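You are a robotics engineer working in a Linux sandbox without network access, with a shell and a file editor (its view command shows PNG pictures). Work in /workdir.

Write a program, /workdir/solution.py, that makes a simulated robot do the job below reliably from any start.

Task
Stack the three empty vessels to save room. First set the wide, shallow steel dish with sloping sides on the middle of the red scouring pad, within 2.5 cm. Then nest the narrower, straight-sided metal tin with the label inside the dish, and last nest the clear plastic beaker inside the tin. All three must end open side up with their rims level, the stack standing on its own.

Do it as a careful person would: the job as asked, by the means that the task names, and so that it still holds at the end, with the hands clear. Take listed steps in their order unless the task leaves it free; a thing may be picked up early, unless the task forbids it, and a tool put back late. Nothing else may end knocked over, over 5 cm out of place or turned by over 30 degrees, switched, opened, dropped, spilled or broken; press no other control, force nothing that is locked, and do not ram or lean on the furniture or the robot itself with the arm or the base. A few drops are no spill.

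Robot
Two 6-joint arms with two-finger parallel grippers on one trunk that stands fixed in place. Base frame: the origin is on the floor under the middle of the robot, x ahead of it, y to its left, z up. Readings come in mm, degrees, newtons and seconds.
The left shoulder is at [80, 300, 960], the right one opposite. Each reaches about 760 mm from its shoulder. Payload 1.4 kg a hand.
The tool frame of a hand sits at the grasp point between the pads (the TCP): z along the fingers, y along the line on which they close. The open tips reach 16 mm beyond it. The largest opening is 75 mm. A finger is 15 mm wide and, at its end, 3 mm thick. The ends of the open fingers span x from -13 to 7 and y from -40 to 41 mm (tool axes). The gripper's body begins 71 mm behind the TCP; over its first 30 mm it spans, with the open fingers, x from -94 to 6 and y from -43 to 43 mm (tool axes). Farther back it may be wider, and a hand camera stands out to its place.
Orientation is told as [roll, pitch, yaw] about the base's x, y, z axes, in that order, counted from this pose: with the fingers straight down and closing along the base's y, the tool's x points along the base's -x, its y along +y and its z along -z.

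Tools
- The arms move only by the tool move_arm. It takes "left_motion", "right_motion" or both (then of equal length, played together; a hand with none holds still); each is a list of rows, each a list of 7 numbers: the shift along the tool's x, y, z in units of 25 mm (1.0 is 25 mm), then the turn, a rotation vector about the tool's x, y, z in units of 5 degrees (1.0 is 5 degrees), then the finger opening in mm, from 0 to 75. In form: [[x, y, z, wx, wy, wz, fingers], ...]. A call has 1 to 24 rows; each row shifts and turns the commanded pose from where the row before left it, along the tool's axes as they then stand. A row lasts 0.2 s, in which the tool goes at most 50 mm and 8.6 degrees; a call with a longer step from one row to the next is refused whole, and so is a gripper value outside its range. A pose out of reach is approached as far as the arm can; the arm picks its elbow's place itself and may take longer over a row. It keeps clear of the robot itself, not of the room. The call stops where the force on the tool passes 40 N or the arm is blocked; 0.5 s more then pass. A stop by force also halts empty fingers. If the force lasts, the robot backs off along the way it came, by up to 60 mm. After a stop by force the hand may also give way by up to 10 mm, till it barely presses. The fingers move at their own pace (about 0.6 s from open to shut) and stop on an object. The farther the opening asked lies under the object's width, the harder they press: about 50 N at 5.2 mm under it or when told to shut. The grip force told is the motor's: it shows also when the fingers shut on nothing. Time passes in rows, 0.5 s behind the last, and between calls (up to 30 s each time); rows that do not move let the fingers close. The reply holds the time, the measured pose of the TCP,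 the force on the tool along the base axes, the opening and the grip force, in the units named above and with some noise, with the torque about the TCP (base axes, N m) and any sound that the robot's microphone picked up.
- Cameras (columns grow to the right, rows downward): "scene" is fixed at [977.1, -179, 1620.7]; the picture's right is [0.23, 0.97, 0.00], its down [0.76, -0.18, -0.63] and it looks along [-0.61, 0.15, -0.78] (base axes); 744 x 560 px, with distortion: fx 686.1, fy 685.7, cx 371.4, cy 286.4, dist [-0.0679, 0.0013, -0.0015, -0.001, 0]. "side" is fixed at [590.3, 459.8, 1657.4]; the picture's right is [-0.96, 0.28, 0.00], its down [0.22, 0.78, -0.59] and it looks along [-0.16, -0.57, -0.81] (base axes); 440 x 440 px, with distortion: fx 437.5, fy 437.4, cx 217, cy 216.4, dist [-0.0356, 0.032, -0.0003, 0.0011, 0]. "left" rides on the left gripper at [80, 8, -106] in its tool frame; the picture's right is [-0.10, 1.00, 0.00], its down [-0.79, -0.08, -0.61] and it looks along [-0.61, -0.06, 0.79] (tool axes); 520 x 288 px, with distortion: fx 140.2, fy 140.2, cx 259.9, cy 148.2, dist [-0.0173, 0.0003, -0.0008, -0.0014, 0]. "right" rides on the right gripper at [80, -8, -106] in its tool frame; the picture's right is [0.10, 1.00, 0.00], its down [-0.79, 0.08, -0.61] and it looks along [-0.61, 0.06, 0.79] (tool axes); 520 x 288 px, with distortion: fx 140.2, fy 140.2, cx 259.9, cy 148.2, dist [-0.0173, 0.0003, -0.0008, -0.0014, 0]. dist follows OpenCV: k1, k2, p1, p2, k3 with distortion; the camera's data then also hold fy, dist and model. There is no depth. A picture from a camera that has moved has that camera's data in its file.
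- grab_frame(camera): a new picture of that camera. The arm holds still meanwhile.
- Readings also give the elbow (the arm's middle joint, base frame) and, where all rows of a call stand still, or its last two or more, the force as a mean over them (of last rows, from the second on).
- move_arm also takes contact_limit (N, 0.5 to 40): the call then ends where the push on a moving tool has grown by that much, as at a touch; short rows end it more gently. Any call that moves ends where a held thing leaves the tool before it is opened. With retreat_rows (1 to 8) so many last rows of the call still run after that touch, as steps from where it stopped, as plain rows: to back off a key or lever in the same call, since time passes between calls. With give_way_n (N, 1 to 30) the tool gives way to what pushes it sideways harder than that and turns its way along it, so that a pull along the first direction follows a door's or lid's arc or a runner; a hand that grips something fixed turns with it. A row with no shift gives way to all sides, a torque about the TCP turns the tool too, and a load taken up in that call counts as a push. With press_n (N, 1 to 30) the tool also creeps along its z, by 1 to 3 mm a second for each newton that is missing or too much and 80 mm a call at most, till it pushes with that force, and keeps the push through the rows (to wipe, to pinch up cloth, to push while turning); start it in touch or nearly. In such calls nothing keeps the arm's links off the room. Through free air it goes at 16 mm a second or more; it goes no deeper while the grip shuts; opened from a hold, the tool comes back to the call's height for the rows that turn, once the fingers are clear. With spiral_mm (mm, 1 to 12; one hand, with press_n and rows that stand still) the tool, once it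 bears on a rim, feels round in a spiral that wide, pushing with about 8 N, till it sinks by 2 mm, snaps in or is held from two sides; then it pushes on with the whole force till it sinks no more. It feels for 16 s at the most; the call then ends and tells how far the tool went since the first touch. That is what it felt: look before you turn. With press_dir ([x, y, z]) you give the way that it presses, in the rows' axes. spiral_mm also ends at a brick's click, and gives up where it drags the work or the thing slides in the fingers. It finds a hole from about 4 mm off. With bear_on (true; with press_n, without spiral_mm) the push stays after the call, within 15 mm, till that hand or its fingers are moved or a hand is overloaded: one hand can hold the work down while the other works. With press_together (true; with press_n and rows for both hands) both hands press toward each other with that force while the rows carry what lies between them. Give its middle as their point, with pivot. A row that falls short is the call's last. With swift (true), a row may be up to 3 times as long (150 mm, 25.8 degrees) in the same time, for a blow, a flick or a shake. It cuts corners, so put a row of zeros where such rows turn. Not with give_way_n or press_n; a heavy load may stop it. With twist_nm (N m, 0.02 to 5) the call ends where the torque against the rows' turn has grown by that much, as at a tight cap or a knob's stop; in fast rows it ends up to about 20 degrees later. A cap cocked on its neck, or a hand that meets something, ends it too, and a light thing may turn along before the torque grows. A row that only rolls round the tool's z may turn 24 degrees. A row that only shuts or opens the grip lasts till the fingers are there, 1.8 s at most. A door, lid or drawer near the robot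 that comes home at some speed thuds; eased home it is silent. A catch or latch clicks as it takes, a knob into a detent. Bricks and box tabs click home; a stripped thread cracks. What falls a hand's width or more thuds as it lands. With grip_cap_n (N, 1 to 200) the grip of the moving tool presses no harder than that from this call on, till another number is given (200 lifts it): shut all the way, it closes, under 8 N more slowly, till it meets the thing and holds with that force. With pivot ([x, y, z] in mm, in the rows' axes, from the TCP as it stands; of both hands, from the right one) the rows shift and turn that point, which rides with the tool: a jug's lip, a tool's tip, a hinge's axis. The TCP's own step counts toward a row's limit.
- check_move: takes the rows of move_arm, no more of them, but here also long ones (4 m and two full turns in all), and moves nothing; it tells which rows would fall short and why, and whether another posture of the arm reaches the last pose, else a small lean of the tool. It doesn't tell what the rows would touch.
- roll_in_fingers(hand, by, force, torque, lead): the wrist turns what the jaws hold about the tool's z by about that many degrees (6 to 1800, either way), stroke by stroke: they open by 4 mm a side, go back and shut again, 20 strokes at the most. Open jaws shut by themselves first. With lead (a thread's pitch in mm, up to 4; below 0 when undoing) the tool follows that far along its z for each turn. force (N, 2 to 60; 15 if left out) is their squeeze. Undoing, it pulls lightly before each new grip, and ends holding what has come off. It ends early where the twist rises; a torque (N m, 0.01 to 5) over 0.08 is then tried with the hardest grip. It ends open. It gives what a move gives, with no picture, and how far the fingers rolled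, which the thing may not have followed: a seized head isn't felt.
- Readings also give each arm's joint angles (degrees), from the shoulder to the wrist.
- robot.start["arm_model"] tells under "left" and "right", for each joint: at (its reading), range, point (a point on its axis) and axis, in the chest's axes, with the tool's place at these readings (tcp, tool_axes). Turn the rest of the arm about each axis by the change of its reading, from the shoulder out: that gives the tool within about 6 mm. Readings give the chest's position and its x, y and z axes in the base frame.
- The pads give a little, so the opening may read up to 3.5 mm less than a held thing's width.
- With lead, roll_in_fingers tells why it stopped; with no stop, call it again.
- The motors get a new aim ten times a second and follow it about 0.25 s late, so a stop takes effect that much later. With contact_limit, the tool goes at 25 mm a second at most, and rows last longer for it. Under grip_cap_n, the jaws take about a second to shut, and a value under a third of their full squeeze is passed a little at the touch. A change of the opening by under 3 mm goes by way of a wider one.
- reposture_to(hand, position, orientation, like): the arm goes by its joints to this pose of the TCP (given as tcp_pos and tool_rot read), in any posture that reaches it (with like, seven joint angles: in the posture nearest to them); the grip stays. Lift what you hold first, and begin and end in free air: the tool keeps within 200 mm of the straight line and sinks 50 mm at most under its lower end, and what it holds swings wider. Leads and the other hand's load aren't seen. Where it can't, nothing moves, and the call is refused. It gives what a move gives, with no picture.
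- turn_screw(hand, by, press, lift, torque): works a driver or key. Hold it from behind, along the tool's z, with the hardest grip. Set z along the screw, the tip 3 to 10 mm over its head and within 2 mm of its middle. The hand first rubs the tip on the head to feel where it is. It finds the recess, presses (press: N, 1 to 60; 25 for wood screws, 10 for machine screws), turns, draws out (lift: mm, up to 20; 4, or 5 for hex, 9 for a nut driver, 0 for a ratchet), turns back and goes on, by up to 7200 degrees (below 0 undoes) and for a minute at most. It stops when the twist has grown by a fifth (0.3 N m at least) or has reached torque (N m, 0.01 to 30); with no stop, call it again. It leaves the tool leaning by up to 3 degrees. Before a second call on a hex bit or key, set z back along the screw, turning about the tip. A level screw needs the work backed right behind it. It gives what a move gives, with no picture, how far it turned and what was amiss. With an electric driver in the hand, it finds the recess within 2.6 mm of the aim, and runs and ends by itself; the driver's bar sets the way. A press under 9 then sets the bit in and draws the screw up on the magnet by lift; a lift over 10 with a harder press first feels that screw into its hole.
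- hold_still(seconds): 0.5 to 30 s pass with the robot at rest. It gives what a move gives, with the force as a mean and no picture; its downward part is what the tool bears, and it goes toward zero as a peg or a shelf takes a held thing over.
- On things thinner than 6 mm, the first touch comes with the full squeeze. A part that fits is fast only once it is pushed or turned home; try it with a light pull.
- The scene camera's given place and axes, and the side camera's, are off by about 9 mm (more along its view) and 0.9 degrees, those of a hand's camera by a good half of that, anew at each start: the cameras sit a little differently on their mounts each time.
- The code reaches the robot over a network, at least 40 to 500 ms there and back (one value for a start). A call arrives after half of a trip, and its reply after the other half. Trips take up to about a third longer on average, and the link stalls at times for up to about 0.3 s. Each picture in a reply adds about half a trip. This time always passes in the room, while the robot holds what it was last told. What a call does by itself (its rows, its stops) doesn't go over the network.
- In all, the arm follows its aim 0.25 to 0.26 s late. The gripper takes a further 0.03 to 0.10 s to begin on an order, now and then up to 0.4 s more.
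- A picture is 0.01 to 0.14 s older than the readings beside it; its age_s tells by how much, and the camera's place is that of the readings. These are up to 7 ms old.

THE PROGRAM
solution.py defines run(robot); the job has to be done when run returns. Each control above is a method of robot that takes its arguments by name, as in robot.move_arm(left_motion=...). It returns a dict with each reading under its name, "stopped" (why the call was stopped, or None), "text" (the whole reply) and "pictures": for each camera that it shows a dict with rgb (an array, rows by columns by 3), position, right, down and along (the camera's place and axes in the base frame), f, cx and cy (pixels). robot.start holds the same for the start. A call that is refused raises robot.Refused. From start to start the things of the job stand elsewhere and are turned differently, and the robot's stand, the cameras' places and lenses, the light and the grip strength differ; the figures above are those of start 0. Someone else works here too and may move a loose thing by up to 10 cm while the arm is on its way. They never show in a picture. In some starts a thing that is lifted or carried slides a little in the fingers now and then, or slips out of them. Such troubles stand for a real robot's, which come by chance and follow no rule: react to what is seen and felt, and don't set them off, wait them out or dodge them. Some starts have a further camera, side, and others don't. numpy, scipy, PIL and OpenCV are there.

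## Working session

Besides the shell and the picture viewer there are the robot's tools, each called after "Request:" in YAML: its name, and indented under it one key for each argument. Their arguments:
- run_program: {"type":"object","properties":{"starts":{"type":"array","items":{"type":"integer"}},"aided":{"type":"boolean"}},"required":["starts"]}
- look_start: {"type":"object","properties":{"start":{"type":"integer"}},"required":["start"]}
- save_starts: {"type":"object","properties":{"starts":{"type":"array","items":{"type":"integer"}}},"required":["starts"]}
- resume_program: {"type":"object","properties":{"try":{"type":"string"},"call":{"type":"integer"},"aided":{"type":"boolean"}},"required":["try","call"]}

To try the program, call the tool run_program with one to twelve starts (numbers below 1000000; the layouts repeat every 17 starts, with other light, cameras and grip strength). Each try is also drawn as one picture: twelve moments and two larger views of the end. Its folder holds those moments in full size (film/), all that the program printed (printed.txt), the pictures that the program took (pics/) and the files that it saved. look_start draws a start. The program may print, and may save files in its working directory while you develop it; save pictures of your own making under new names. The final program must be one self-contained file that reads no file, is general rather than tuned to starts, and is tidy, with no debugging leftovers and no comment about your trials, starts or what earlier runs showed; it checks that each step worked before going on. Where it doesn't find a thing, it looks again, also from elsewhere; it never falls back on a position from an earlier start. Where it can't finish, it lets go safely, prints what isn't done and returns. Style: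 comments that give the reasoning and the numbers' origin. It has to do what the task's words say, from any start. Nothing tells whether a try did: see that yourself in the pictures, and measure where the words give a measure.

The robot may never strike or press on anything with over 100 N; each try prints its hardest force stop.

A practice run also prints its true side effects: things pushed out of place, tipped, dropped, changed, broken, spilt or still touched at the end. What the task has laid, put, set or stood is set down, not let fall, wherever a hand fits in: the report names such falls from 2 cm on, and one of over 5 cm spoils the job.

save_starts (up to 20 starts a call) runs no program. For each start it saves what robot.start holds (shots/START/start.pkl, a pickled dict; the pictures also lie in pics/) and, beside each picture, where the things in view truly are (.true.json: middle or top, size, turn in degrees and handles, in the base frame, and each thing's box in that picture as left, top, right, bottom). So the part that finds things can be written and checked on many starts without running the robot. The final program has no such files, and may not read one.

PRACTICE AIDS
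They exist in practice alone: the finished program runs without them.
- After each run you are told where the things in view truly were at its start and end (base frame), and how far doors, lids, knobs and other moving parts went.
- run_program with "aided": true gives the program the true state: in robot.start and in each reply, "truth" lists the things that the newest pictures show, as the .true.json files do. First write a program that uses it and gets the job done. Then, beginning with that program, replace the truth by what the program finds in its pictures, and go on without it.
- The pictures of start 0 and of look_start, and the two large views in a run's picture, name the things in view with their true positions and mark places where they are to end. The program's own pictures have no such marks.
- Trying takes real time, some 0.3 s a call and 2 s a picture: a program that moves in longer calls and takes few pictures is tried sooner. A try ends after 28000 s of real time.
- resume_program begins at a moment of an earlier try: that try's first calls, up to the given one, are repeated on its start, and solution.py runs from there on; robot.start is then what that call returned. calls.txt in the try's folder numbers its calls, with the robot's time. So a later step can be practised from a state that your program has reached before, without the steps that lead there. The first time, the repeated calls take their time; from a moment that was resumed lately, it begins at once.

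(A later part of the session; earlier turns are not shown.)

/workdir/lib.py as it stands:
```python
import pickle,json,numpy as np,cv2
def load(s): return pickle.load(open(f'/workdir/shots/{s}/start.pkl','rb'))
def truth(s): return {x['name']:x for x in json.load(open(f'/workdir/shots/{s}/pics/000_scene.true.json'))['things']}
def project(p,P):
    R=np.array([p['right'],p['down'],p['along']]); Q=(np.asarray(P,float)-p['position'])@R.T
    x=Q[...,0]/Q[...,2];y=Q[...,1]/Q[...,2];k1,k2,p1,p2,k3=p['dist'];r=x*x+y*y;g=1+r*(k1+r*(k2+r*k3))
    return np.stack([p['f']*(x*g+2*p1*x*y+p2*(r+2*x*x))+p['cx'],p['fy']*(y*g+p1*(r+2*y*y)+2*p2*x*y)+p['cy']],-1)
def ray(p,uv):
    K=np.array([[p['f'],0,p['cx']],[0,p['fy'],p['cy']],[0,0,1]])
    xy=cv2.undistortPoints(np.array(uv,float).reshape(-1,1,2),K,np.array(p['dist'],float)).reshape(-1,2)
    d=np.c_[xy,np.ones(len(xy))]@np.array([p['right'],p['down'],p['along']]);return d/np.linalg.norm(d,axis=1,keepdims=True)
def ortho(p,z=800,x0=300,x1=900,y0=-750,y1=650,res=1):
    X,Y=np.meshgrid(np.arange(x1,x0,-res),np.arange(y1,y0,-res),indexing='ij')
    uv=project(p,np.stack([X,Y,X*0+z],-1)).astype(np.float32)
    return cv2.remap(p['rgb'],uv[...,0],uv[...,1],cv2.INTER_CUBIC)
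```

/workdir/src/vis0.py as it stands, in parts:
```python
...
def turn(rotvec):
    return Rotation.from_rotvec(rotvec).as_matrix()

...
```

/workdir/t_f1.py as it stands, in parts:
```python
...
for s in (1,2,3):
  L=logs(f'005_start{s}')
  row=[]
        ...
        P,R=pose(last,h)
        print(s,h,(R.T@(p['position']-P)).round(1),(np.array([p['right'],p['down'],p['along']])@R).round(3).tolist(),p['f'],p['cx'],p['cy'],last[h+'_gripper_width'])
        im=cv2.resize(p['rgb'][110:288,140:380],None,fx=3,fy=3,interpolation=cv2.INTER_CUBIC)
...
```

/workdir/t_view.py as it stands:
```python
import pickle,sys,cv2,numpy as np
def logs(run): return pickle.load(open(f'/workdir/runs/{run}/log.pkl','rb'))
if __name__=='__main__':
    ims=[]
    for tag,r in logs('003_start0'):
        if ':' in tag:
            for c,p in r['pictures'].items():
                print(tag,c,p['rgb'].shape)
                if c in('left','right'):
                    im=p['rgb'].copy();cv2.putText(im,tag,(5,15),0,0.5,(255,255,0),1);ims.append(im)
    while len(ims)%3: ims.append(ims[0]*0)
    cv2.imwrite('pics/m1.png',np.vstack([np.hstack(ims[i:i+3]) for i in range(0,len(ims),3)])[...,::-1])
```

View /workdir/pics/m1.png

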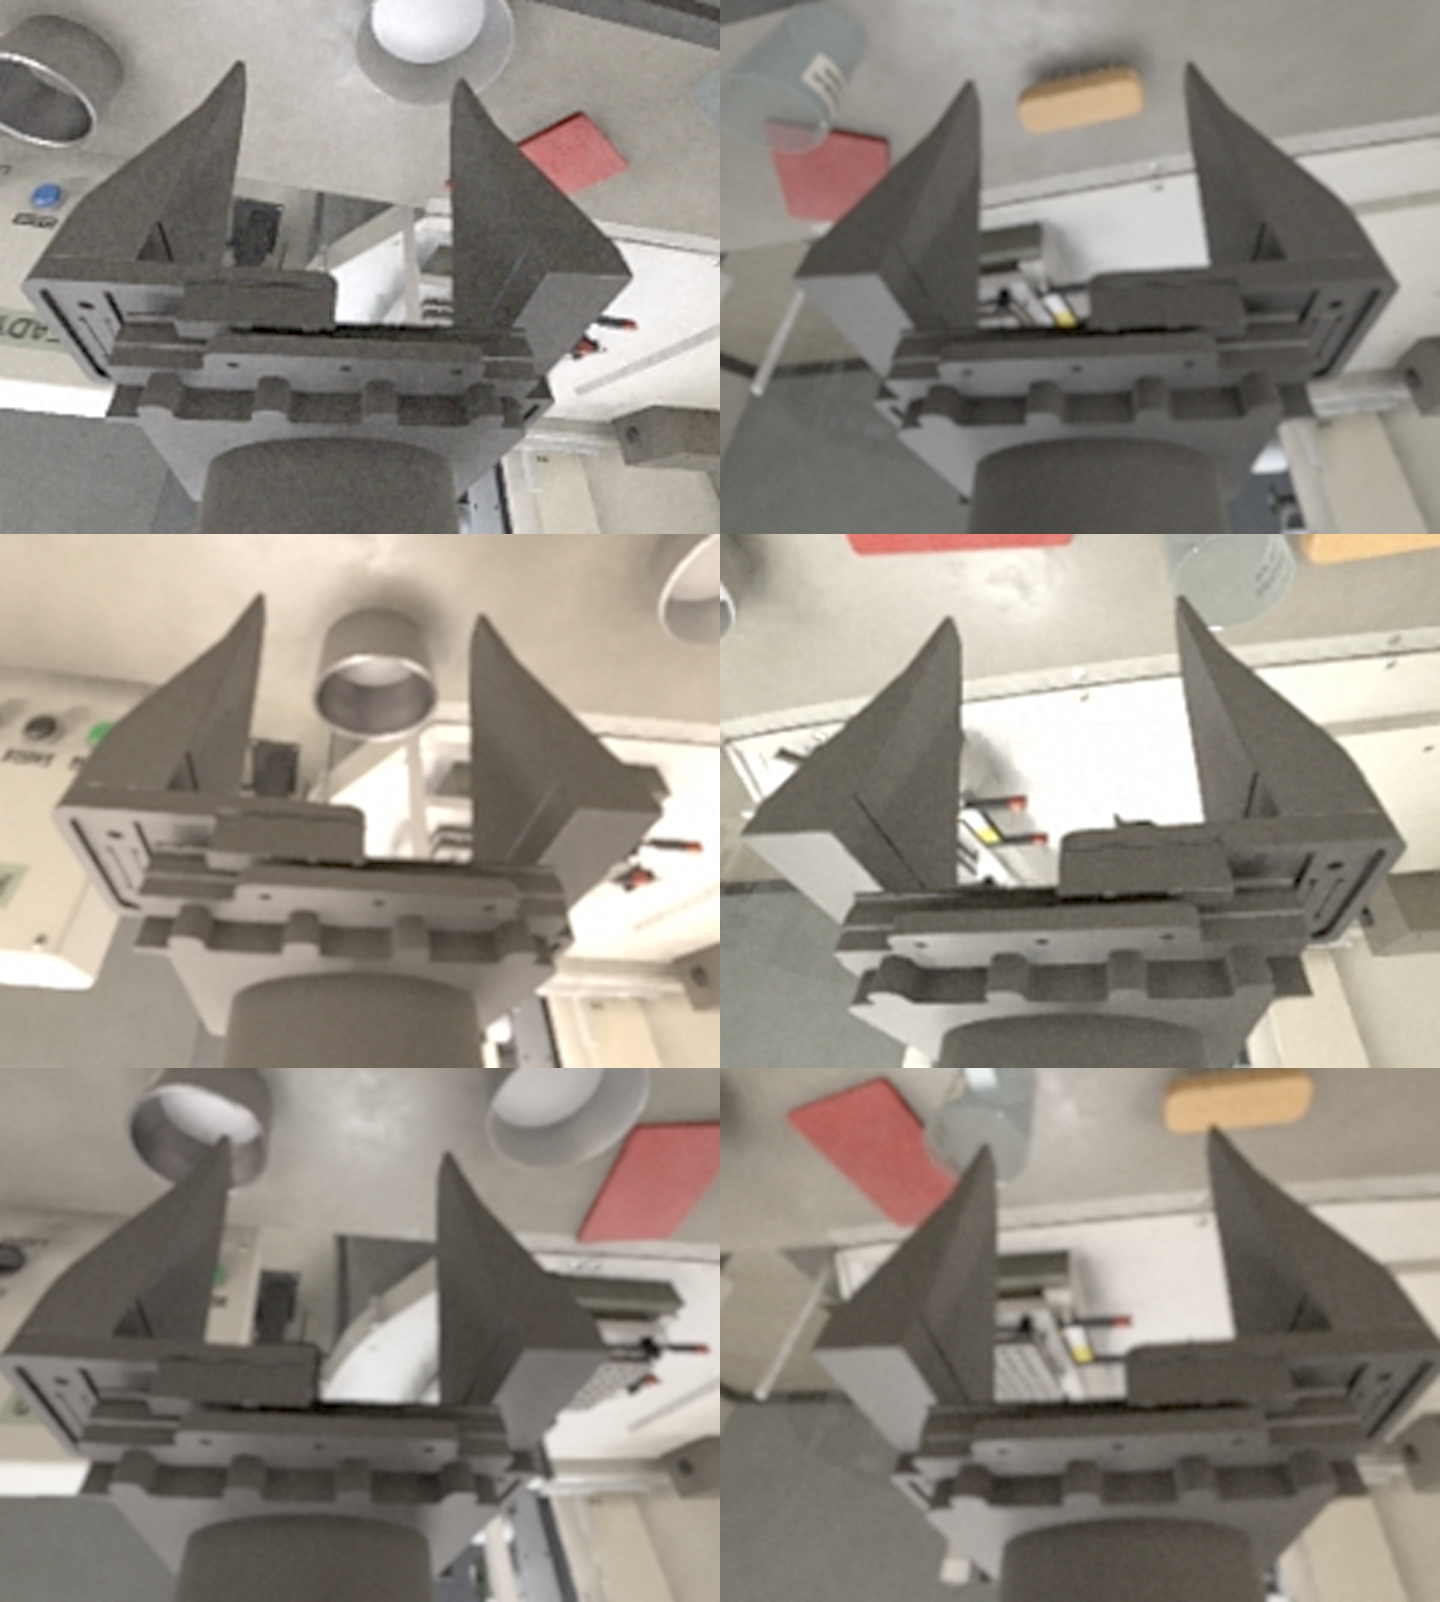

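```bash
cd /workdir && cat > src/a_head.py <<'EOF'
"""Stack a steel dish, a tin and a beaker on a scouring pad.

The fixed cameras map the counter. The arms read their own pose only to some
millimetres and degrees, so near a thing each hand is guided by its own camera,
which sees the fingers, the load and the target in one picture. After every
move the counter is mapped anew, and the next move follows from that map.

Lengths are in mm and angles in degrees. A pose is a 4 x 4 matrix.
"""
import copy
import itertools
from dataclasses import dataclass

import cv2
import numpy as np
from numpy.linalg import inv, norm

COUNTER = 800.0  # height of the work top, as measured
UP = np.array([0.0, 0.0, 1.0])


class Trouble(Exception):
    """A step did not go as planned; the counter has to be mapped again."""


# ------------------------------------------------------------------ geometry

def unit(v):
    return v / (norm(v, axis=-1, keepdims=True) + 1e-12)


def shift(*by):
    pose = np.eye(4)
    pose[:3, 3] = by
    return pose


def spin(*rotation_vector):
    pose = np.eye(4)
    pose[:3, :3] = cv2.Rodrigues(np.radians(np.array(rotation_vector, float)))[0]
    return pose


def rotation_of(pose):
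    """The rotation vector of a pose that is turned by less than half a turn."""
    r = pose[:3, :3]
    sine = np.array([r[2, 1] - r[1, 2], r[0, 2] - r[2, 0], r[1, 0] - r[0, 1]]) / 2
    return unit(sine) * np.degrees(np.arctan2(norm(sine), (np.trace(r) - 1) / 2))


def origin(pose):
    return pose[:3, 3]


def located(pose, position):
    """The same orientation at another position."""
    return shift(*(position - origin(pose))) @ pose


def carry(pose, points):
    return points @ pose[:3, :3].T + origin(pose)


def tilt(pose):
    return np.degrees(np.arccos(np.clip(pose[2, 2], -1, 1)))


def levelled(pose):
    """The pose turned about its origin, the shortest way, until its z points up."""
    return located(spin(*unit(np.cross(pose[:3, 2], UP)) * tilt(pose)) @ pose, origin(pose))


def gap(a, b):
    """The distance and the angle between two poses."""
    return norm(origin(a) - origin(b)), norm(rotation_of(inv(a) @ b))


def apart(a, b):
    """The horizontal distance between two poses."""
    return norm((origin(a) - origin(b))[:2])


def between(a, b, share):
    turned = a @ spin(*share * rotation_of(inv(a) @ b))
    return located(turned, origin(a) + share * (origin(b) - origin(a)))


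def grid(xs, ys, zs):
    return np.stack(np.meshgrid(xs, ys, zs, indexing="ij"), -1).astype(float)


def evenly(count):
    """A column of numbers spread evenly between -1 and 1."""
    return ((np.arange(count) + 0.5) / count * 2 - 1)[:, None]


EOF
cat > src/b_models.py <<'EOF'
# -------------------------------------------------------------------- models
# A model's outline(eye) gives points on the edges that it shows to a camera at
# `eye`, their tangents, and whether each is in sight; all in the model's frame.

@dataclass(frozen=True)
class Vessel:
    """An open cone; its frame lies in the middle of the rim, z up."""
    name: str
    radius: float  # outside, at the rim
    foot: float    # outside, at the bottom
    height: float
    lip: float     # radius of the rim's strongest edge in a picture
    floor: float   # radius of the bottom, inside

    def outline(self, eye, density=1):
        eye = eye[..., None, :]
        high = eye[..., 2:]
        near = unit(eye * [1, 1, 0])
        side = np.cross(UP, near)
        slope = (self.radius - self.foot) / self.height
        # The outer wall faces the eye within this angle to either side.
        facing = np.arccos(np.clip((self.radius + slope * high) / norm(eye[..., :2], axis=-1, keepdims=True), -1, 1))

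        def ring(angle, radius, depth):
            c, s = np.cos(angle), np.sin(angle)
            return radius * (c * near + s * side) - depth * UP, c * side - s * near

        around = np.pi * evenly(32 * density)
        parts = [(*ring(around, self.lip, 0.5), (high > 0) | (np.abs(around) < facing)),
                 (*ring(facing * evenly(14 * density), self.foot, self.height - 1), facing > 0.3)]
        for sign in (-1, 1):
            depth = self.height * (0.5 + 0.45 * evenly(6 * density))
            flank, _ = ring(sign * facing, self.radius - slope * depth, depth)
            parts.append((flank, unit(flank[..., -1:, :] - flank[..., :1, :]), facing > 0.3))
        depth = self.height - 2
        bottom, tangents = ring(np.pi * evenly(16 * density), self.floor, depth)
        in_mouth = bottom + (eye - bottom) * depth / np.maximum(high + depth, 1)
        parts.append((bottom, tangents, (high > 0) & (norm(in_mouth, axis=-1, keepdims=True) < self.lip - 4)))
        points, tangents, shown = (np.concatenate(x, -2) for x in zip(*(np.broadcast_arrays(*p) for p in parts)))
        return points, tangents, shown[..., 0] > 0

    def hides(self, eye, points):
        """Whether the line of sight to each point crosses the wall or the bottom."""
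        ray = points - eye
        slope = (self.radius - self.foot) / self.height
        start, growth = self.radius + slope * eye[2], slope * ray[..., 2]
        a = (ray[..., :2] ** 2).sum(-1) - growth ** 2
        b = ray[..., :2] @ eye[:2] - start * growth
        square = b * b - a * (eye[:2] @ eye[:2] - start ** 2)
        hidden = (norm(points[..., :2], axis=-1) < self.foot) & (points[..., 2] < 3 - self.height)
        for sign in (-1, 1):
            t = (sign * np.sqrt(np.abs(square)) - b) / (a + 1e-9)
            z = eye[2] + t * ray[..., 2]
            # 2 mm are added at both ends, since an edge blurs over its neighbours.
            hidden |= (square > 0) & (t > 0) & (t < 1) & (z < 2) & (z > -self.height - 2)
        return hidden


def polyline(corners, spacing):
    """Points along straight edges, kept off the corners, and their tangents."""
    points, tangents = [], []
    for a, b in zip(corners[:-1], corners[1:]):
        count = int(np.ceil(norm(b - a) / spacing))
        points.append((a + b) / 2 + 0.45 * evenly(count) * (b - a))
        tangents.append(np.tile(unit(b - a), (count, 1)))
    return np.concatenate(points), np.concatenate(tangents)


@dataclass(frozen=True)
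class Block:
    """A box; its frame lies in the middle of its top, x along its length."""
    name: str
    length: float
    width: float
    height: float

    @property
    def radius(self):
        return np.hypot(self.length, self.width) / 2

    def corners(self):
        return np.array([[1, 1, 0], [-1, 1, 0], [-1, -1, 0], [1, -1, 0], [1, 1, 0]]) * [self.length, self.width, 0] / 2

    def outline(self, eye, density=1):
        points, tangents = polyline(self.corners(), 10 / density)
        # Where a side faces the eye, its lower edge borders on the counter.
        facing = ((eye[..., None, :] - points) * np.cross(tangents, UP)).sum(-1, keepdims=True) > 0
        points = points - facing * self.height * UP
        return points, np.broadcast_to(tangents, points.shape), np.ones(points.shape[:-1], bool)


@dataclass(frozen=True)
class Fingers:
    """The two fingers as their own camera sees them, in the tool frame."""
    opening: float

    # One finger, traced in hand pictures: up the inner edge and down the outer one.
    # y counts outward from the face of the pad.
    EDGE = np.array([[-34, 0, -42], [-12, 0, -5], [-4, 0, 14], [7, 3, 10], [7, 5, -27], [7, 20, -52], [7, 21, -68]], float)

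    def edges(self):
        return [(self.EDGE + [0, self.opening / 2, 0]) * [1, sign, 1] for sign in (-1, 1)]

    def outline(self, eye, density=1):
        lines = [polyline(part, 4 / density) for edge in self.edges() for part in (edge[:3], edge[3:])]
        points, tangents = (np.concatenate(x) for x in zip(*lines))
        points = np.broadcast_to(points, eye.shape[:-1] + points.shape)
        return points, np.broadcast_to(tangents, points.shape), np.ones(points.shape[:-1], bool)


# The sizes are measured; the inner ones are fitted to the edges in close pictures.
DISH = Vessel("dish", radius=51.5, foot=41.0, height=40.5, lip=50.5, floor=39.0)
TIN = Vessel("tin", radius=44.5, foot=43.0, height=55.0, lip=42.0, floor=40.0)
BEAKER = Vessel("beaker", radius=30.5, foot=26.5, height=85.0, lip=29.5, floor=25.0)
PAD = Block("pad", length=150.0, width=100.0, height=9.0)
BRUSH = Block("brush", length=95.0, width=36.0, height=34.0)
VESSELS = (DISH, TIN, BEAKER)


EOF
cat > src/c_view.py <<'EOF'
# -------------------------------------------------------------------- vision

def camera_pose(picture):
    pose = shift(*picture["position"])
    u, _, v = np.linalg.svd(np.array([picture[k] for k in ("right", "down", "along")]).T)
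    pose[:3, :3] = u @ v  # the axes come rounded
    return pose


class View:
    """A picture, its camera, and the search for models in it by their edges.

    Steel and clear plastic hardly differ from the counter in colour, so only
    the direction of edges is judged, whatever their sign and strength.
    """

    def __init__(self, picture):
        self.pose = camera_pose(picture)
        self.focal = np.array([picture["f"], picture.get("fy", picture["f"])])
        self.middle = np.array([picture["cx"], picture["cy"]])
        self.distortion = picture.get("dist", np.zeros(5))
        self.size = np.array(picture["rgb"].shape[1::-1])
        self.usable = np.zeros(self.size[::-1], np.uint8)
        self.usable[3:-3, 3:-3] = 1
        # Logarithms turn lighting and colour cast into offsets; 20 tames the grain in the dark.
        red, green, blue = cv2.split(np.log(picture["rgb"].astype(np.float32) + 20))
        self.hues = cv2.GaussianBlur(cv2.merge([red - green, green - blue]), (0, 0), 0.8)
        # Brightness, and the blue-green tint that sets off the beaker (and, reversed, the pad).
        layers = cv2.merge([cv2.GaussianBlur((red + green + blue) / 3, (0, 0), 0.6),
                            cv2.GaussianBlur(1.5 * ((green + blue) / 2 - red), (0, 0), 1.0)])
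        dx, dy = (cv2.Sobel(layers, cv2.CV_32F, *order, scale=1 / 8) for order in ((1, 0), (0, 1)))
        xx, yy, xy = (cv2.GaussianBlur((a * b).sum(2), (0, 0), 0.8) for a, b in ((dx, dx), (dy, dy), (dx, dy)))
        self.slopes = cv2.merge([xx + yy, xx - yy, 2 * xy])
        # The smoothest quarter of a picture shows its grain; an edge has to be 2.5 times as steep.
        self.faint = 2.5 ** 2 * float(np.percentile(xx + yy, 25)) + 1e-6

    def moved(self, pose):
        """The same picture with its camera at another pose, or in another frame."""
        view = copy.copy(self)
        view.pose = pose
        return view

    def project(self, points):
        seen = carry(inv(self.pose), points)
        # The clip keeps points beside and behind the camera out of the picture.
        x, y = (np.clip(seen[..., k] / np.maximum(seen[..., 2], 1e-3), -2.2, 2.2) for k in (0, 1))
        k1, k2, p1, p2, k3 = self.distortion
        r = x * x + y * y
        gain = np.clip(1 + r * (k1 + r * (k2 + r * k3)), 0.7, 1.3)
        return np.stack([x * gain + 2 * p1 * x * y + p2 * (r + 2 * x * x),
                         y * gain + 2 * p2 * x * y + p1 * (r + 2 * y * y)], -1) * self.focal + self.middle

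    @staticmethod
    def sample(image, pixels):
        rows = pixels.reshape(-1, *pixels.shape[-2:]).astype(np.float32)
        return cv2.remap(image, rows, None, cv2.INTER_LINEAR).reshape(*pixels.shape[:-1], -1)

    def in_sight(self, points, pixels, others):
        clear = self.sample(self.usable, pixels)[..., 0] > 0
        for vessel, pose in others.items():
            if isinstance(vessel, Vessel):
                clear &= ~vessel.hides(carry(inv(pose), origin(self.pose)), carry(inv(pose), points))
        return clear

    def trace(self, model, pose, others, density=1, offsets=np.zeros(3)):
        """The outline's points, pixels and normals, which are in sight, and how many have to be.

        Less than 60 % of an outline is too little to go by, so the rest counts against it.
        """
        points, tangents, shown = model.outline(carry(inv(pose), origin(self.pose) - offsets), density)
        points = carry(pose, points) + offsets[..., None, :]
        pixels = self.project(points)
        normals = unit(self.project(points + tangents @ pose[:3, :3].T) - pixels)[..., ::-1] * [1, -1]
        clear = shown & self.in_sight(points, pixels, others)
        return points, pixels, normals, clear, np.maximum(clear.sum(-1), 0.6 * shown.sum(-1) + 1e-6)

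    def across(self, slopes, normals):
        """The squared slope across a line, less the one along it."""
        x, y = normals[..., 0], normals[..., 1]
        return slopes[..., 1] * (x * x - y * y) + slopes[..., 2] * 2 * x * y

    def scan(self, model, pose, offsets, others):
        """How well the picture's edges run along the outline (-1 to 1), for each offset of the pose."""
        scores = []
        for some in np.array_split(offsets.reshape(-1, 3), offsets.size // 6000 + 1):
            _, pixels, normals, clear, needed = self.trace(model, pose, others, offsets=some)
            slopes = self.sample(self.slopes, pixels)
            scores.append((clear * self.across(slopes, normals) / (slopes[..., 0] + self.faint)).sum(-1) / needed)
        return np.concatenate(scores).reshape(offsets.shape[:-1])

    def nearest_edges(self, pixels, normals, reach):
        """For each pixel the way along its normal to the likeliest edge, and that edge's quality."""
        ways = np.arange(-np.ceil(2 * reach + 2), np.ceil(2 * reach + 2) + 0.1, 0.5)
        normals = normals[:, None]
        line = pixels[:, None] + ways[:, None] * normals
        slopes = sum(self.sample(self.slopes, line + k * normals[..., ::-1] * [1, -1]) for k in (-1, 0, 1)) / 3
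        across = self.across(slopes, normals)
        steep = cv2.GaussianBlur(slopes[..., 0] + across, (5, 1), 1.0)
        before, here, after = steep[:, :-2], steep[:, 1:-1], steep[:, 2:]
        quality = np.clip(across / (slopes[..., 0] + self.faint), 0, 1)[:, 1:-1] * (here >= before) * (here > after)
        # A parabola through three samples places the edge between them.
        ways = ways[1:-1] + 0.25 * np.clip((before - after) / np.minimum(before - 2 * here + after, -1e-12), -2, 2)
        best = np.arange(len(pixels)), (quality * np.exp(-0.5 * (ways / reach) ** 2)).argmax(1)
        return ways[best], quality[best]

    def fit(self, model, guess, doubt, others, start=None, pivot=None):
        """Draw a model's outline onto the edges; gives its pose and a score from 0 to 1.

        `doubt` holds the standard deviations of the guess: along the three axes,
        and about them through `pivot`. `start` is a first step away from the guess.
        """
        pivot = origin(guess) if pivot is None else pivot
        stiffness = 1 / np.array(doubt, float) ** 2
        change = np.zeros(6) if start is None else np.array(start, float)

        def changed():
            return shift(*pivot + change[:3]) @ spin(*change[3:]) @ shift(*-pivot) @ guess

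        for reach in (3, 3, 2, 2, 1.5, 1, 1, 1):  # pixels; from catching to polishing
            points, pixels, normals, clear, needed = self.trace(model, changed(), others, density=2)
            way, quality = self.nearest_edges(pixels, normals, reach)
            pull = np.stack([((self.project(points + 0.1 * e) - pixels) * normals).sum(1) / 0.1 for e in np.eye(3)], 1)
            effect = np.c_[pull, np.radians(np.cross(points - pivot - change[:3], pull))]
            miss = way
            for _ in range(3):  # edges that do not agree with the rest lose their say
                weighted = effect.T * (clear * quality / (1 + (miss / (0.6 * reach)) ** 2) ** 2)
                step = np.linalg.solve(weighted @ effect + np.diag(stiffness), weighted @ way - stiffness * change)
                miss = way - effect @ step
            change += step
        score = (clear * quality * np.exp(-0.5 * (miss / 0.8) ** 2)).sum() / needed
        return changed(), score

    def find(self, model, guess, offsets, doubt, others):
        """Fit a model from the three best separate offsets; gives the best pose and its score."""
        offsets = offsets.reshape(-1, 3)
        scores = self.scan(model, guess, offsets, others)
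        fits = []
        for _ in range(3):
            best = offsets[scores.argmax()]
            fits.append(self.fit(model, shift(*best) @ guess, doubt, others))
            scores[norm(offsets - best, axis=1) < 9] = -1
        return max(fits, key=lambda fit: fit[1])


EOF
cat src/a_head.py src/b_models.py src/c_view.py > vis.py
cat > t_f2.py <<'EOF'
from vis import *
import vis
from t_view import logs
from base import pose as rpose
def T(r,h):
    p,R=rpose(r,h);M=np.eye(4);M[:3,:3]=R;M[:3,3]=p;return M
data=[]
for s in (1,2,3,4,5,6,8,10):
  L=logs(f'005_start{s}');st=L[0][1]
  for tag,r in L:
    if tag.startswith('survey:'):
        h=tag.split(':')[1];mount=inv(T(st,h))@camera_pose(st['pictures'][h])
        v=View(r['pictures'][h]).moved(mount);v.rgb=r['pictures'][h]['rgb'];data.append((s,h,v))
        if s<4: print(s,h,mount[:3].round(3).tolist())
def draw(v,model,P,others={},k=3,box=(110,230,140,380)):
    im=cv2.resize(v.rgb,None,fx=k,fy=k,interpolation=cv2.INTER_CUBIC);im=(255*(im/255.)**0.6).astype(np.uint8)
    _,px,_,c,_=v.trace(model,P,others,2)
    for a in px[c]: cv2.circle(im,tuple(((a+0.5)*k-0.5).round().astype(int).tolist()),1,(0,255,0),-1)
    return im[box[0]*k:box[1]*k,box[2]*k:box[3]*k]
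if __name__=='__main__':
  ims=[]
  g=np.arange(-15,15.1,2.5)
  for s,h,v in data:
    P,sc=v.find(Fingers(75),np.eye(4),grid(g,g,g),(5,5,5,.6,.6,.6),{})
    print(s,h,origin(P).round(1),rotation_of(P).round(1),round(sc,2));ims.append(draw(v,Fingers(75),P))
  cv2.imwrite('pics/m1.png',np.vstack([np.hstack(ims[i:i+2]) for i in range(0,4,2)])[...,::-1])
EOF
python t_f2.py
```

```text
1 right [[0.097, -0.787, -0.61, 81.054], [0.995, 0.077, 0.059, -6.804], [0.0, -0.612, 0.791, -106.166]]
1 left [[-0.098, -0.787, -0.61, 79.561], [0.995, -0.077, -0.061, 7.341], [0.001, -0.613, 0.79, -106.109]]
2 right [[0.099, -0.787, -0.609, 81.0], [0.995, 0.078, 0.061, -6.86], [-0.0, -0.612, 0.791, -105.95]]
2 left [[-0.096, -0.787, -0.61, 79.449], [0.995, -0.076, -0.059, 6.998], [-0.0, -0.613, 0.79, -105.851]]
3 right [[0.097, -0.786, -0.611, 78.228], [0.995, 0.076, 0.061, -7.919], [-0.001, -0.614, 0.79, -106.197]]
3 left [[-0.097, -0.786, -0.611, 80.059], [0.995, -0.077, -0.059, 8.288], [-0.001, -0.613, 0.79, -105.946]]
1 right [-2.7 -2.1 18.6] [ 0.   0.1 -0. ] 0.54
1 left [-3.7 -1.2 17.3] [-0.  0. -0.] 0.58
2 right [-1.4  4.6 17.5] [-0.   0.1  0. ] 0.55
2 left [ 0.3 -5.8 11.4] [ 0.2  0.  -0.2] 0.56
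3 right [-7.2 -7.8 16.8] [ 0.   0.  -0.1] 0.49
3 left [-0.8  6.9 14.4] [0. 0. 0.] 0.52
4 right [-7.1  0.2 20.9] [ 0.2  0.  -0.1] 0.54
4 left [7.8 1.2 9.4] [ 0.   0.1 -0. ] 0.55
5 right [-4.1  1.1 10.6] [ 0.1  0.1 -0. ] 0.57
5 left [ 5.  -4.  11.4] [ 0.1  0.  -0.1] 0.53
6 right [ 7.9 -7.5  8.2] [ 0.1  0.1 -0.1] 0.49
6 left [-3.9 -2.8 16. ] [0. 0. 0.] 0.55
8 right [-3.3 -1.7 11.1] [-0.2  0.   0.1] 0.45
8 left [-0.8 -2.  17.3] [ 0.1  0.  -0. ] 0.51
10 right [-2.1 -1.4 18.6] [-0.3  0.1  0.2] 0.51
10 left [ 4.1  1.8 14.2] [ 0.1  0.  -0. ] 0.5
```

View /workdir/pics/m1.png

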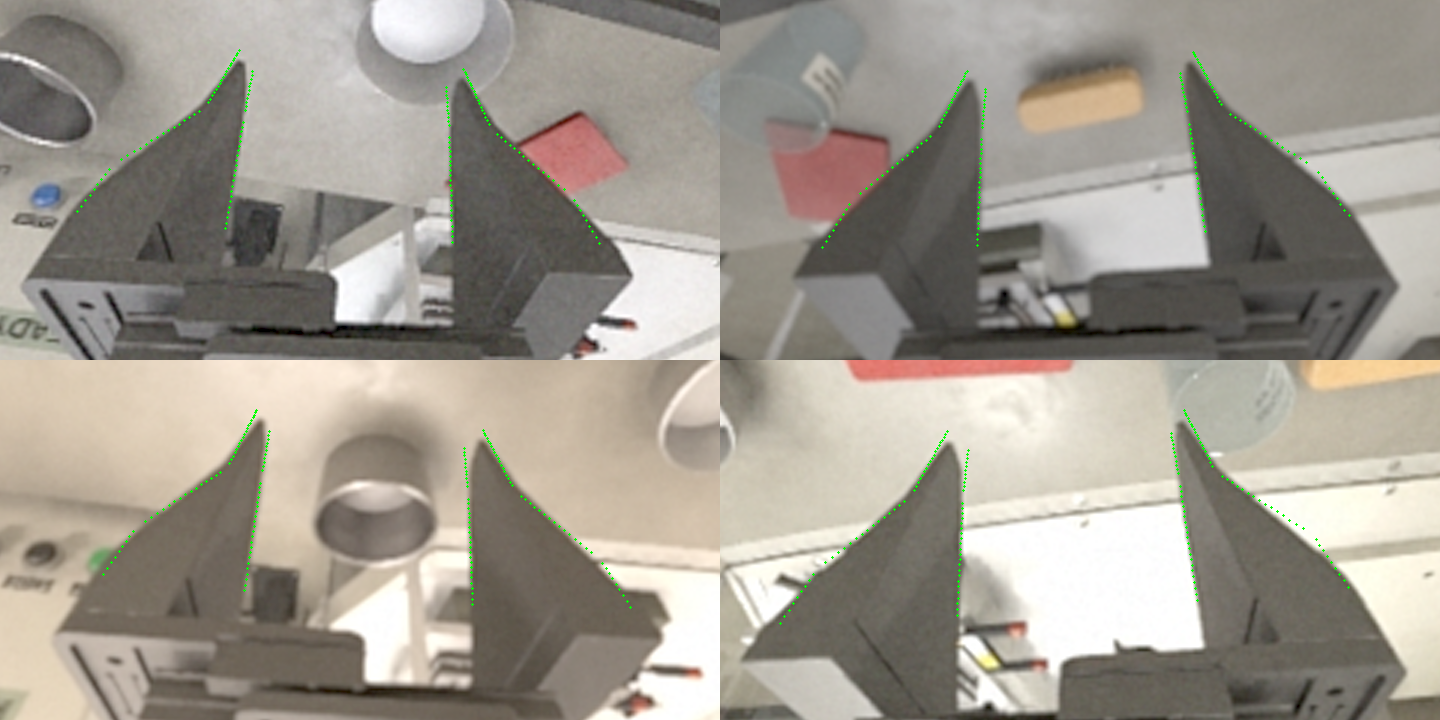

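```bash
cd /workdir && cat > t_f3.py <<'EOF'
from t_f2 import *
from lib import ray
from scipy.optimize import least_squares
# first guess by back-projection
s,h,v=data[0]
def back(pts,axis,val):
    uv=np.array(pts)/3+[140,110]-1/3
    xy=(uv-v.middle)/v.focal;d=np.c_[xy,np.ones(len(xy))]@v.pose[:3,:3].T;o=origin(v.pose)
    return o+d*((val-o[axis])/d[:,axis])[:,None]
print(back([(238,63),(222,85),(208,103),(165,135),(105,180),(65,225),(28,278)],0,7).round(1))
print(back([(462,80),(480,105),(495,128),(530,158),(590,215),(630,270)],0,7).round(1))
print(back([(245,68),(243,110),(236,175),(228,262)],1,-37.5).round(1))
print(back([(453,90),(451,130),(455,250),(457,325)],1,37.5).round(1))
EOF
python t_f3.py | tail -22
```

```text
3 left [[-0.097, -0.786, -0.611, 80.059], [0.995, -0.077, -0.059, 8.288], [-0.001, -0.613, 0.79, -105.946]]
[[  7.  -39.8  12.8]
 [  7.  -41.6  -0.4]
 [  7.  -43.1  -9.8]
 [  7.  -49.7 -24.5]
 [  7.  -56.9 -40.8]
 [  7.  -58.8 -53.2]
 [  7.  -59.  -64.8]]
[[  7.   34.9  13.9]
 [  7.   38.    0. ]
 [  7.   39.9 -11.1]
 [  7.   46.5 -23.1]
 [  7.   55.1 -41.7]
 [  7.   57.4 -56. ]]
[[  5.7 -37.5  12.2]
 [ -6.3 -37.5   5.2]
 [-21.3 -37.5 -10. ]
 [-42.2 -37.5 -28.3]]
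[[ -6.6  37.5  28.1]
 [-17.8  37.5  17.5]
 [-39.9  37.5 -20.4]
 [-52.1  37.5 -40.1]]
```

```bash
cd /workdir && cat > t_f3.py <<'EOF'
from t_f2 import *
from scipy.optimize import least_squares
ZI=[-32,-5,10]; ZO=[10,-10,-41,-62]
def edge(p): return np.array([[p[0],p[8],ZI[0]],[p[1],p[8],ZI[1]],[p[2],p[8],ZI[2]]]+[[7,p[3+i],z] for i,z in enumerate(ZO)],float)
p=np.array([-45,-25,-8,0.5,4,18.5,21,0,0.])
g=np.arange(-15,15.1,2.5)
for it in range(4):
    Fingers.EDGE=edge(p);F=Fingers(75);obs=[];X=[]
    for s,h,v in data:
        P,sc=v.find(F,np.eye(4),grid(g,g,g),(5,5,5,.6,.6,.6),{})
        pts,px,n,c,_=v.trace(F,P,{},2);w,q=v.nearest_edges(px,n,1.5)
        obs.append((px+w[:,None]*n,n,q));X.append(np.r_[origin(P),rotation_of(P)])
        if it==3: print(s,h,X[-1].round(1),round(sc,2))
    E0=Fingers.EDGE.copy()
    counts=[int(np.ceil(norm(E0[i+1]-E0[i])/2)) for i in (0,1,3,4,5)]
    def pts(p):
        E=edge(p);out=[]
        for sign in(-1,1):
            e=(E+[0,37.5,0])*[1,sign,1]
            for i,c in zip((0,1,3,4,5),counts): out.append((e[i]+e[i+1])/2+0.45*evenly(c)*(e[i+1]-e[i]))
        return np.concatenate(out)
    def res(x):
        P=pts(x[:9]);r=[np.array([x[8]*100,x[7]])]
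        for k,((s,h,v),(t,n,q)) in enumerate(zip(data,obs)):
            c=x[9+6*k:15+6*k]
            r+=[((v.project(carry(shift(*c[:3])@spin(*c[3:]),P))-t)*n).sum(1)*q*0.7,c/[5,5,5,.6,.6,.6]*0.3]
        return np.concatenate(r)
    o=least_squares(res,np.r_[p,np.ravel(X)],loss='soft_l1',f_scale=0.4);p=o.x[:9];print(p.round(1),np.mean(o.x[9:].reshape(-1,6),0).round(1),np.std(o.x[9:].reshape(-1,6),0).round(1))
Fingers.EDGE=edge(p);ims=[]
for s,h,v in data[:8]:
    P,sc=v.find(Fingers(75),np.eye(4),grid(g,g,g),(5,5,5,.6,.6,.6),{});ims.append(draw(v,Fingers(75),P))
cv2.imwrite('pics/m1.png',np.vstack([np.hstack(ims[i:i+2]) for i in range(0,4,2)])[...,::-1])
EOF
python t_f3.py | tail -20
```

```text
[-40.5 -23.5 -14.4   3.1   7.1  20.7  24.2   0.   -0. ] [-0.7 -1.6 -2.7 -0.3 -0.1 -0.7] [4.6 3.7 4.3 1.  0.3 1.3]
[-42.4 -24.8 -14.7   3.5   7.9  21.7  23.8   0.   -0. ] [-0.6 -1.6 -5.1 -0.3 -0.1 -0.8] [4.6 3.7 4.3 1.1 0.3 1.6]
[-43.6 -25.9 -15.9   3.4   8.2  22.   23.1   0.   -0. ] [-0.4 -1.6 -6.4 -0.3 -0.2 -0.7] [4.6 3.6 4.3 1.1 0.3 1.6]
1 right [-2.3 -2.  -2.1  0.4  0.2 -0.1] 0.71
1 left [-3.9 -1.4 -3.2 -0.2  0.1 -0.1] 0.73
2 right [-1.4  4.7 -2.3 -0.3  0.   0.2] 0.7
2 left [ 0.2 -5.8 -9.3 -0.2  0.1 -0.1] 0.77
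3 right [-7.  -7.9 -3.9  0.2  0.1 -0.1] 0.68
3 left [-0.8  6.9 -5.9 -0.3  0.3 -0.1] 0.68
4 right [-7.2  0.5  1.7  0.5  0.1 -0.2] 0.72
4 left [  8.1   1.2 -12.2  -0.4   0.2  -0.1] 0.77
5 right [-3.9  1.3 -9.3  0.  -0.   0.1] 0.73
5 left [  5.3  -3.9 -10.4   0.1   0.1  -0.2] 0.76
6 right [  7.5  -7.5 -12.1   0.5  -0.1  -0.1] 0.67
6 left [-3.3 -2.9 -4.7 -0.5  0.2 -0. ] 0.77
8 right [-3.6 -1.6 -9.8  0.1  0.1 -0.2] 0.61
8 left [-1.4 -1.6 -1.   0.  -0.2  0. ] 0.65
10 right [-2.  -1.2 -1.  -0.   0.4 -0. ] 0.67
10 left [ 4.3  1.8 -6.6 -0.2  0.3 -0.1] 0.67
[-44.2 -26.4 -16.5   3.4   8.4  22.1  22.9   0.   -0. ] [-0.3 -1.5 -7.1 -0.2 -0.2 -0.6] [4.6 3.6 4.3 1.1 0.3 1.7]
```

View /workdir/pics/m1.png

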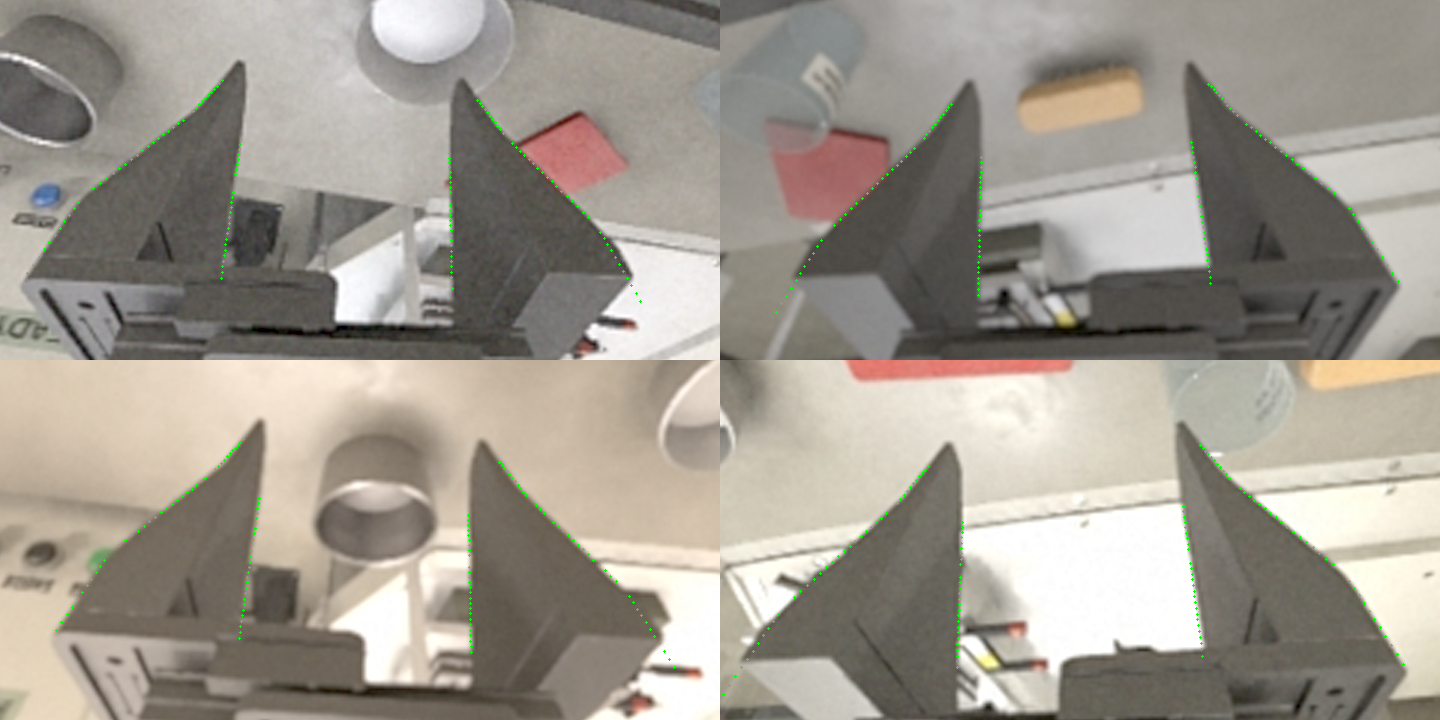

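```bash
cd /workdir && python - <<'EOF'
import re
s=open('t_f3.py').read()
s=s.replace("ZI=[-32,-5,10]; ZO=[10,-10,-41,-62]","ZI=[-25,8,12]; ZO=[12,-10,-41,-55]")
s=s.replace("[p[2],p[8],ZI[2]]]","[3,p[2],ZI[2]]]").replace("p=np.array([-45,-25,-8,0.5,4,18.5,21,0,0.])","p=np.array([-40,-9,-1,0.5,4,18.5,21,0,0.])")
s=s.replace("r=[np.array([x[8]*100,x[7]])]","r=[np.array([x[8]*100,x[7]])]+[np.tile(x[9:].reshape(-1,6).mean(0)*[1,0.1,1,3,3,3],200)]")
open('t_f3.py','w').write(s)
EOF
python t_f3.py | tail -20
```

```text
[-34.9 -14.6  -1.6   1.8   5.6  18.3  22.9   0.   -0. ] [-0.  -1.2 -0.   0.   0.  -0. ] [4.5 3.8 4.1 0.4 0.3 0.3]
[-35.3 -13.8  -1.9   2.    5.5  18.4  23.3  -0.   -0. ] [-0.  -1.2 -0.   0.   0.  -0. ] [4.5 3.8 4.1 0.4 0.3 0.3]
[-35.3 -13.8  -1.9   2.    5.5  18.4  23.3  -0.   -0. ] [-0.  -1.2 -0.   0.   0.  -0. ] [4.5 3.8 4.1 0.4 0.3 0.3]
1 right [-1.7 -2.2  4.1  0.3  0.  -0.2] 0.87
1 left [-3.2 -1.3  2.5 -0.1 -0.2  0. ] 0.9
2 right [-0.6  4.6  2.7 -0.4 -0.2  0.1] 0.85
2 left [ 0.8 -5.7 -3.2 -0.  -0.1  0. ] 0.88
3 right [-6.4 -7.9  1.9  0.1 -0.  -0.1] 0.75
3 left [ 0.   6.8 -0.5 -0.1 -0.  -0.1] 0.81
4 right [-6.3  0.1  6.7  0.6  0.  -0.4] 0.84
4 left [ 8.6  1.3 -6.2 -0.2 -0.1  0.1] 0.88
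5 right [-3.2  1.1 -3.8  0.  -0.3 -0.1] 0.9
5 left [ 5.7 -3.9 -4.   0.3 -0.  -0.1] 0.87
6 right [ 8.2 -7.7 -6.8  0.4 -0.4 -0.2] 0.81
6 left [-2.8 -2.7  1.7 -0.3  0.1  0.2] 0.87
8 right [-2.9 -1.8 -3.7  0.1  0.1 -0.2] 0.73
8 left [-0.3 -1.8  3.8  0.3 -0.1 -0.1] 0.76
10 right [-1.1 -1.4  4.6  0.   0.4 -0.2] 0.78
10 left [ 4.8  1.9 -0.9 -0.  -0.  -0. ] 0.81
[-35.3 -13.8  -1.9   2.    5.5  18.4  23.3   0.   -0. ] [-0.  -1.2 -0.   0.   0.  -0. ] [4.5 3.8 4.1 0.4 0.3 0.3]
```

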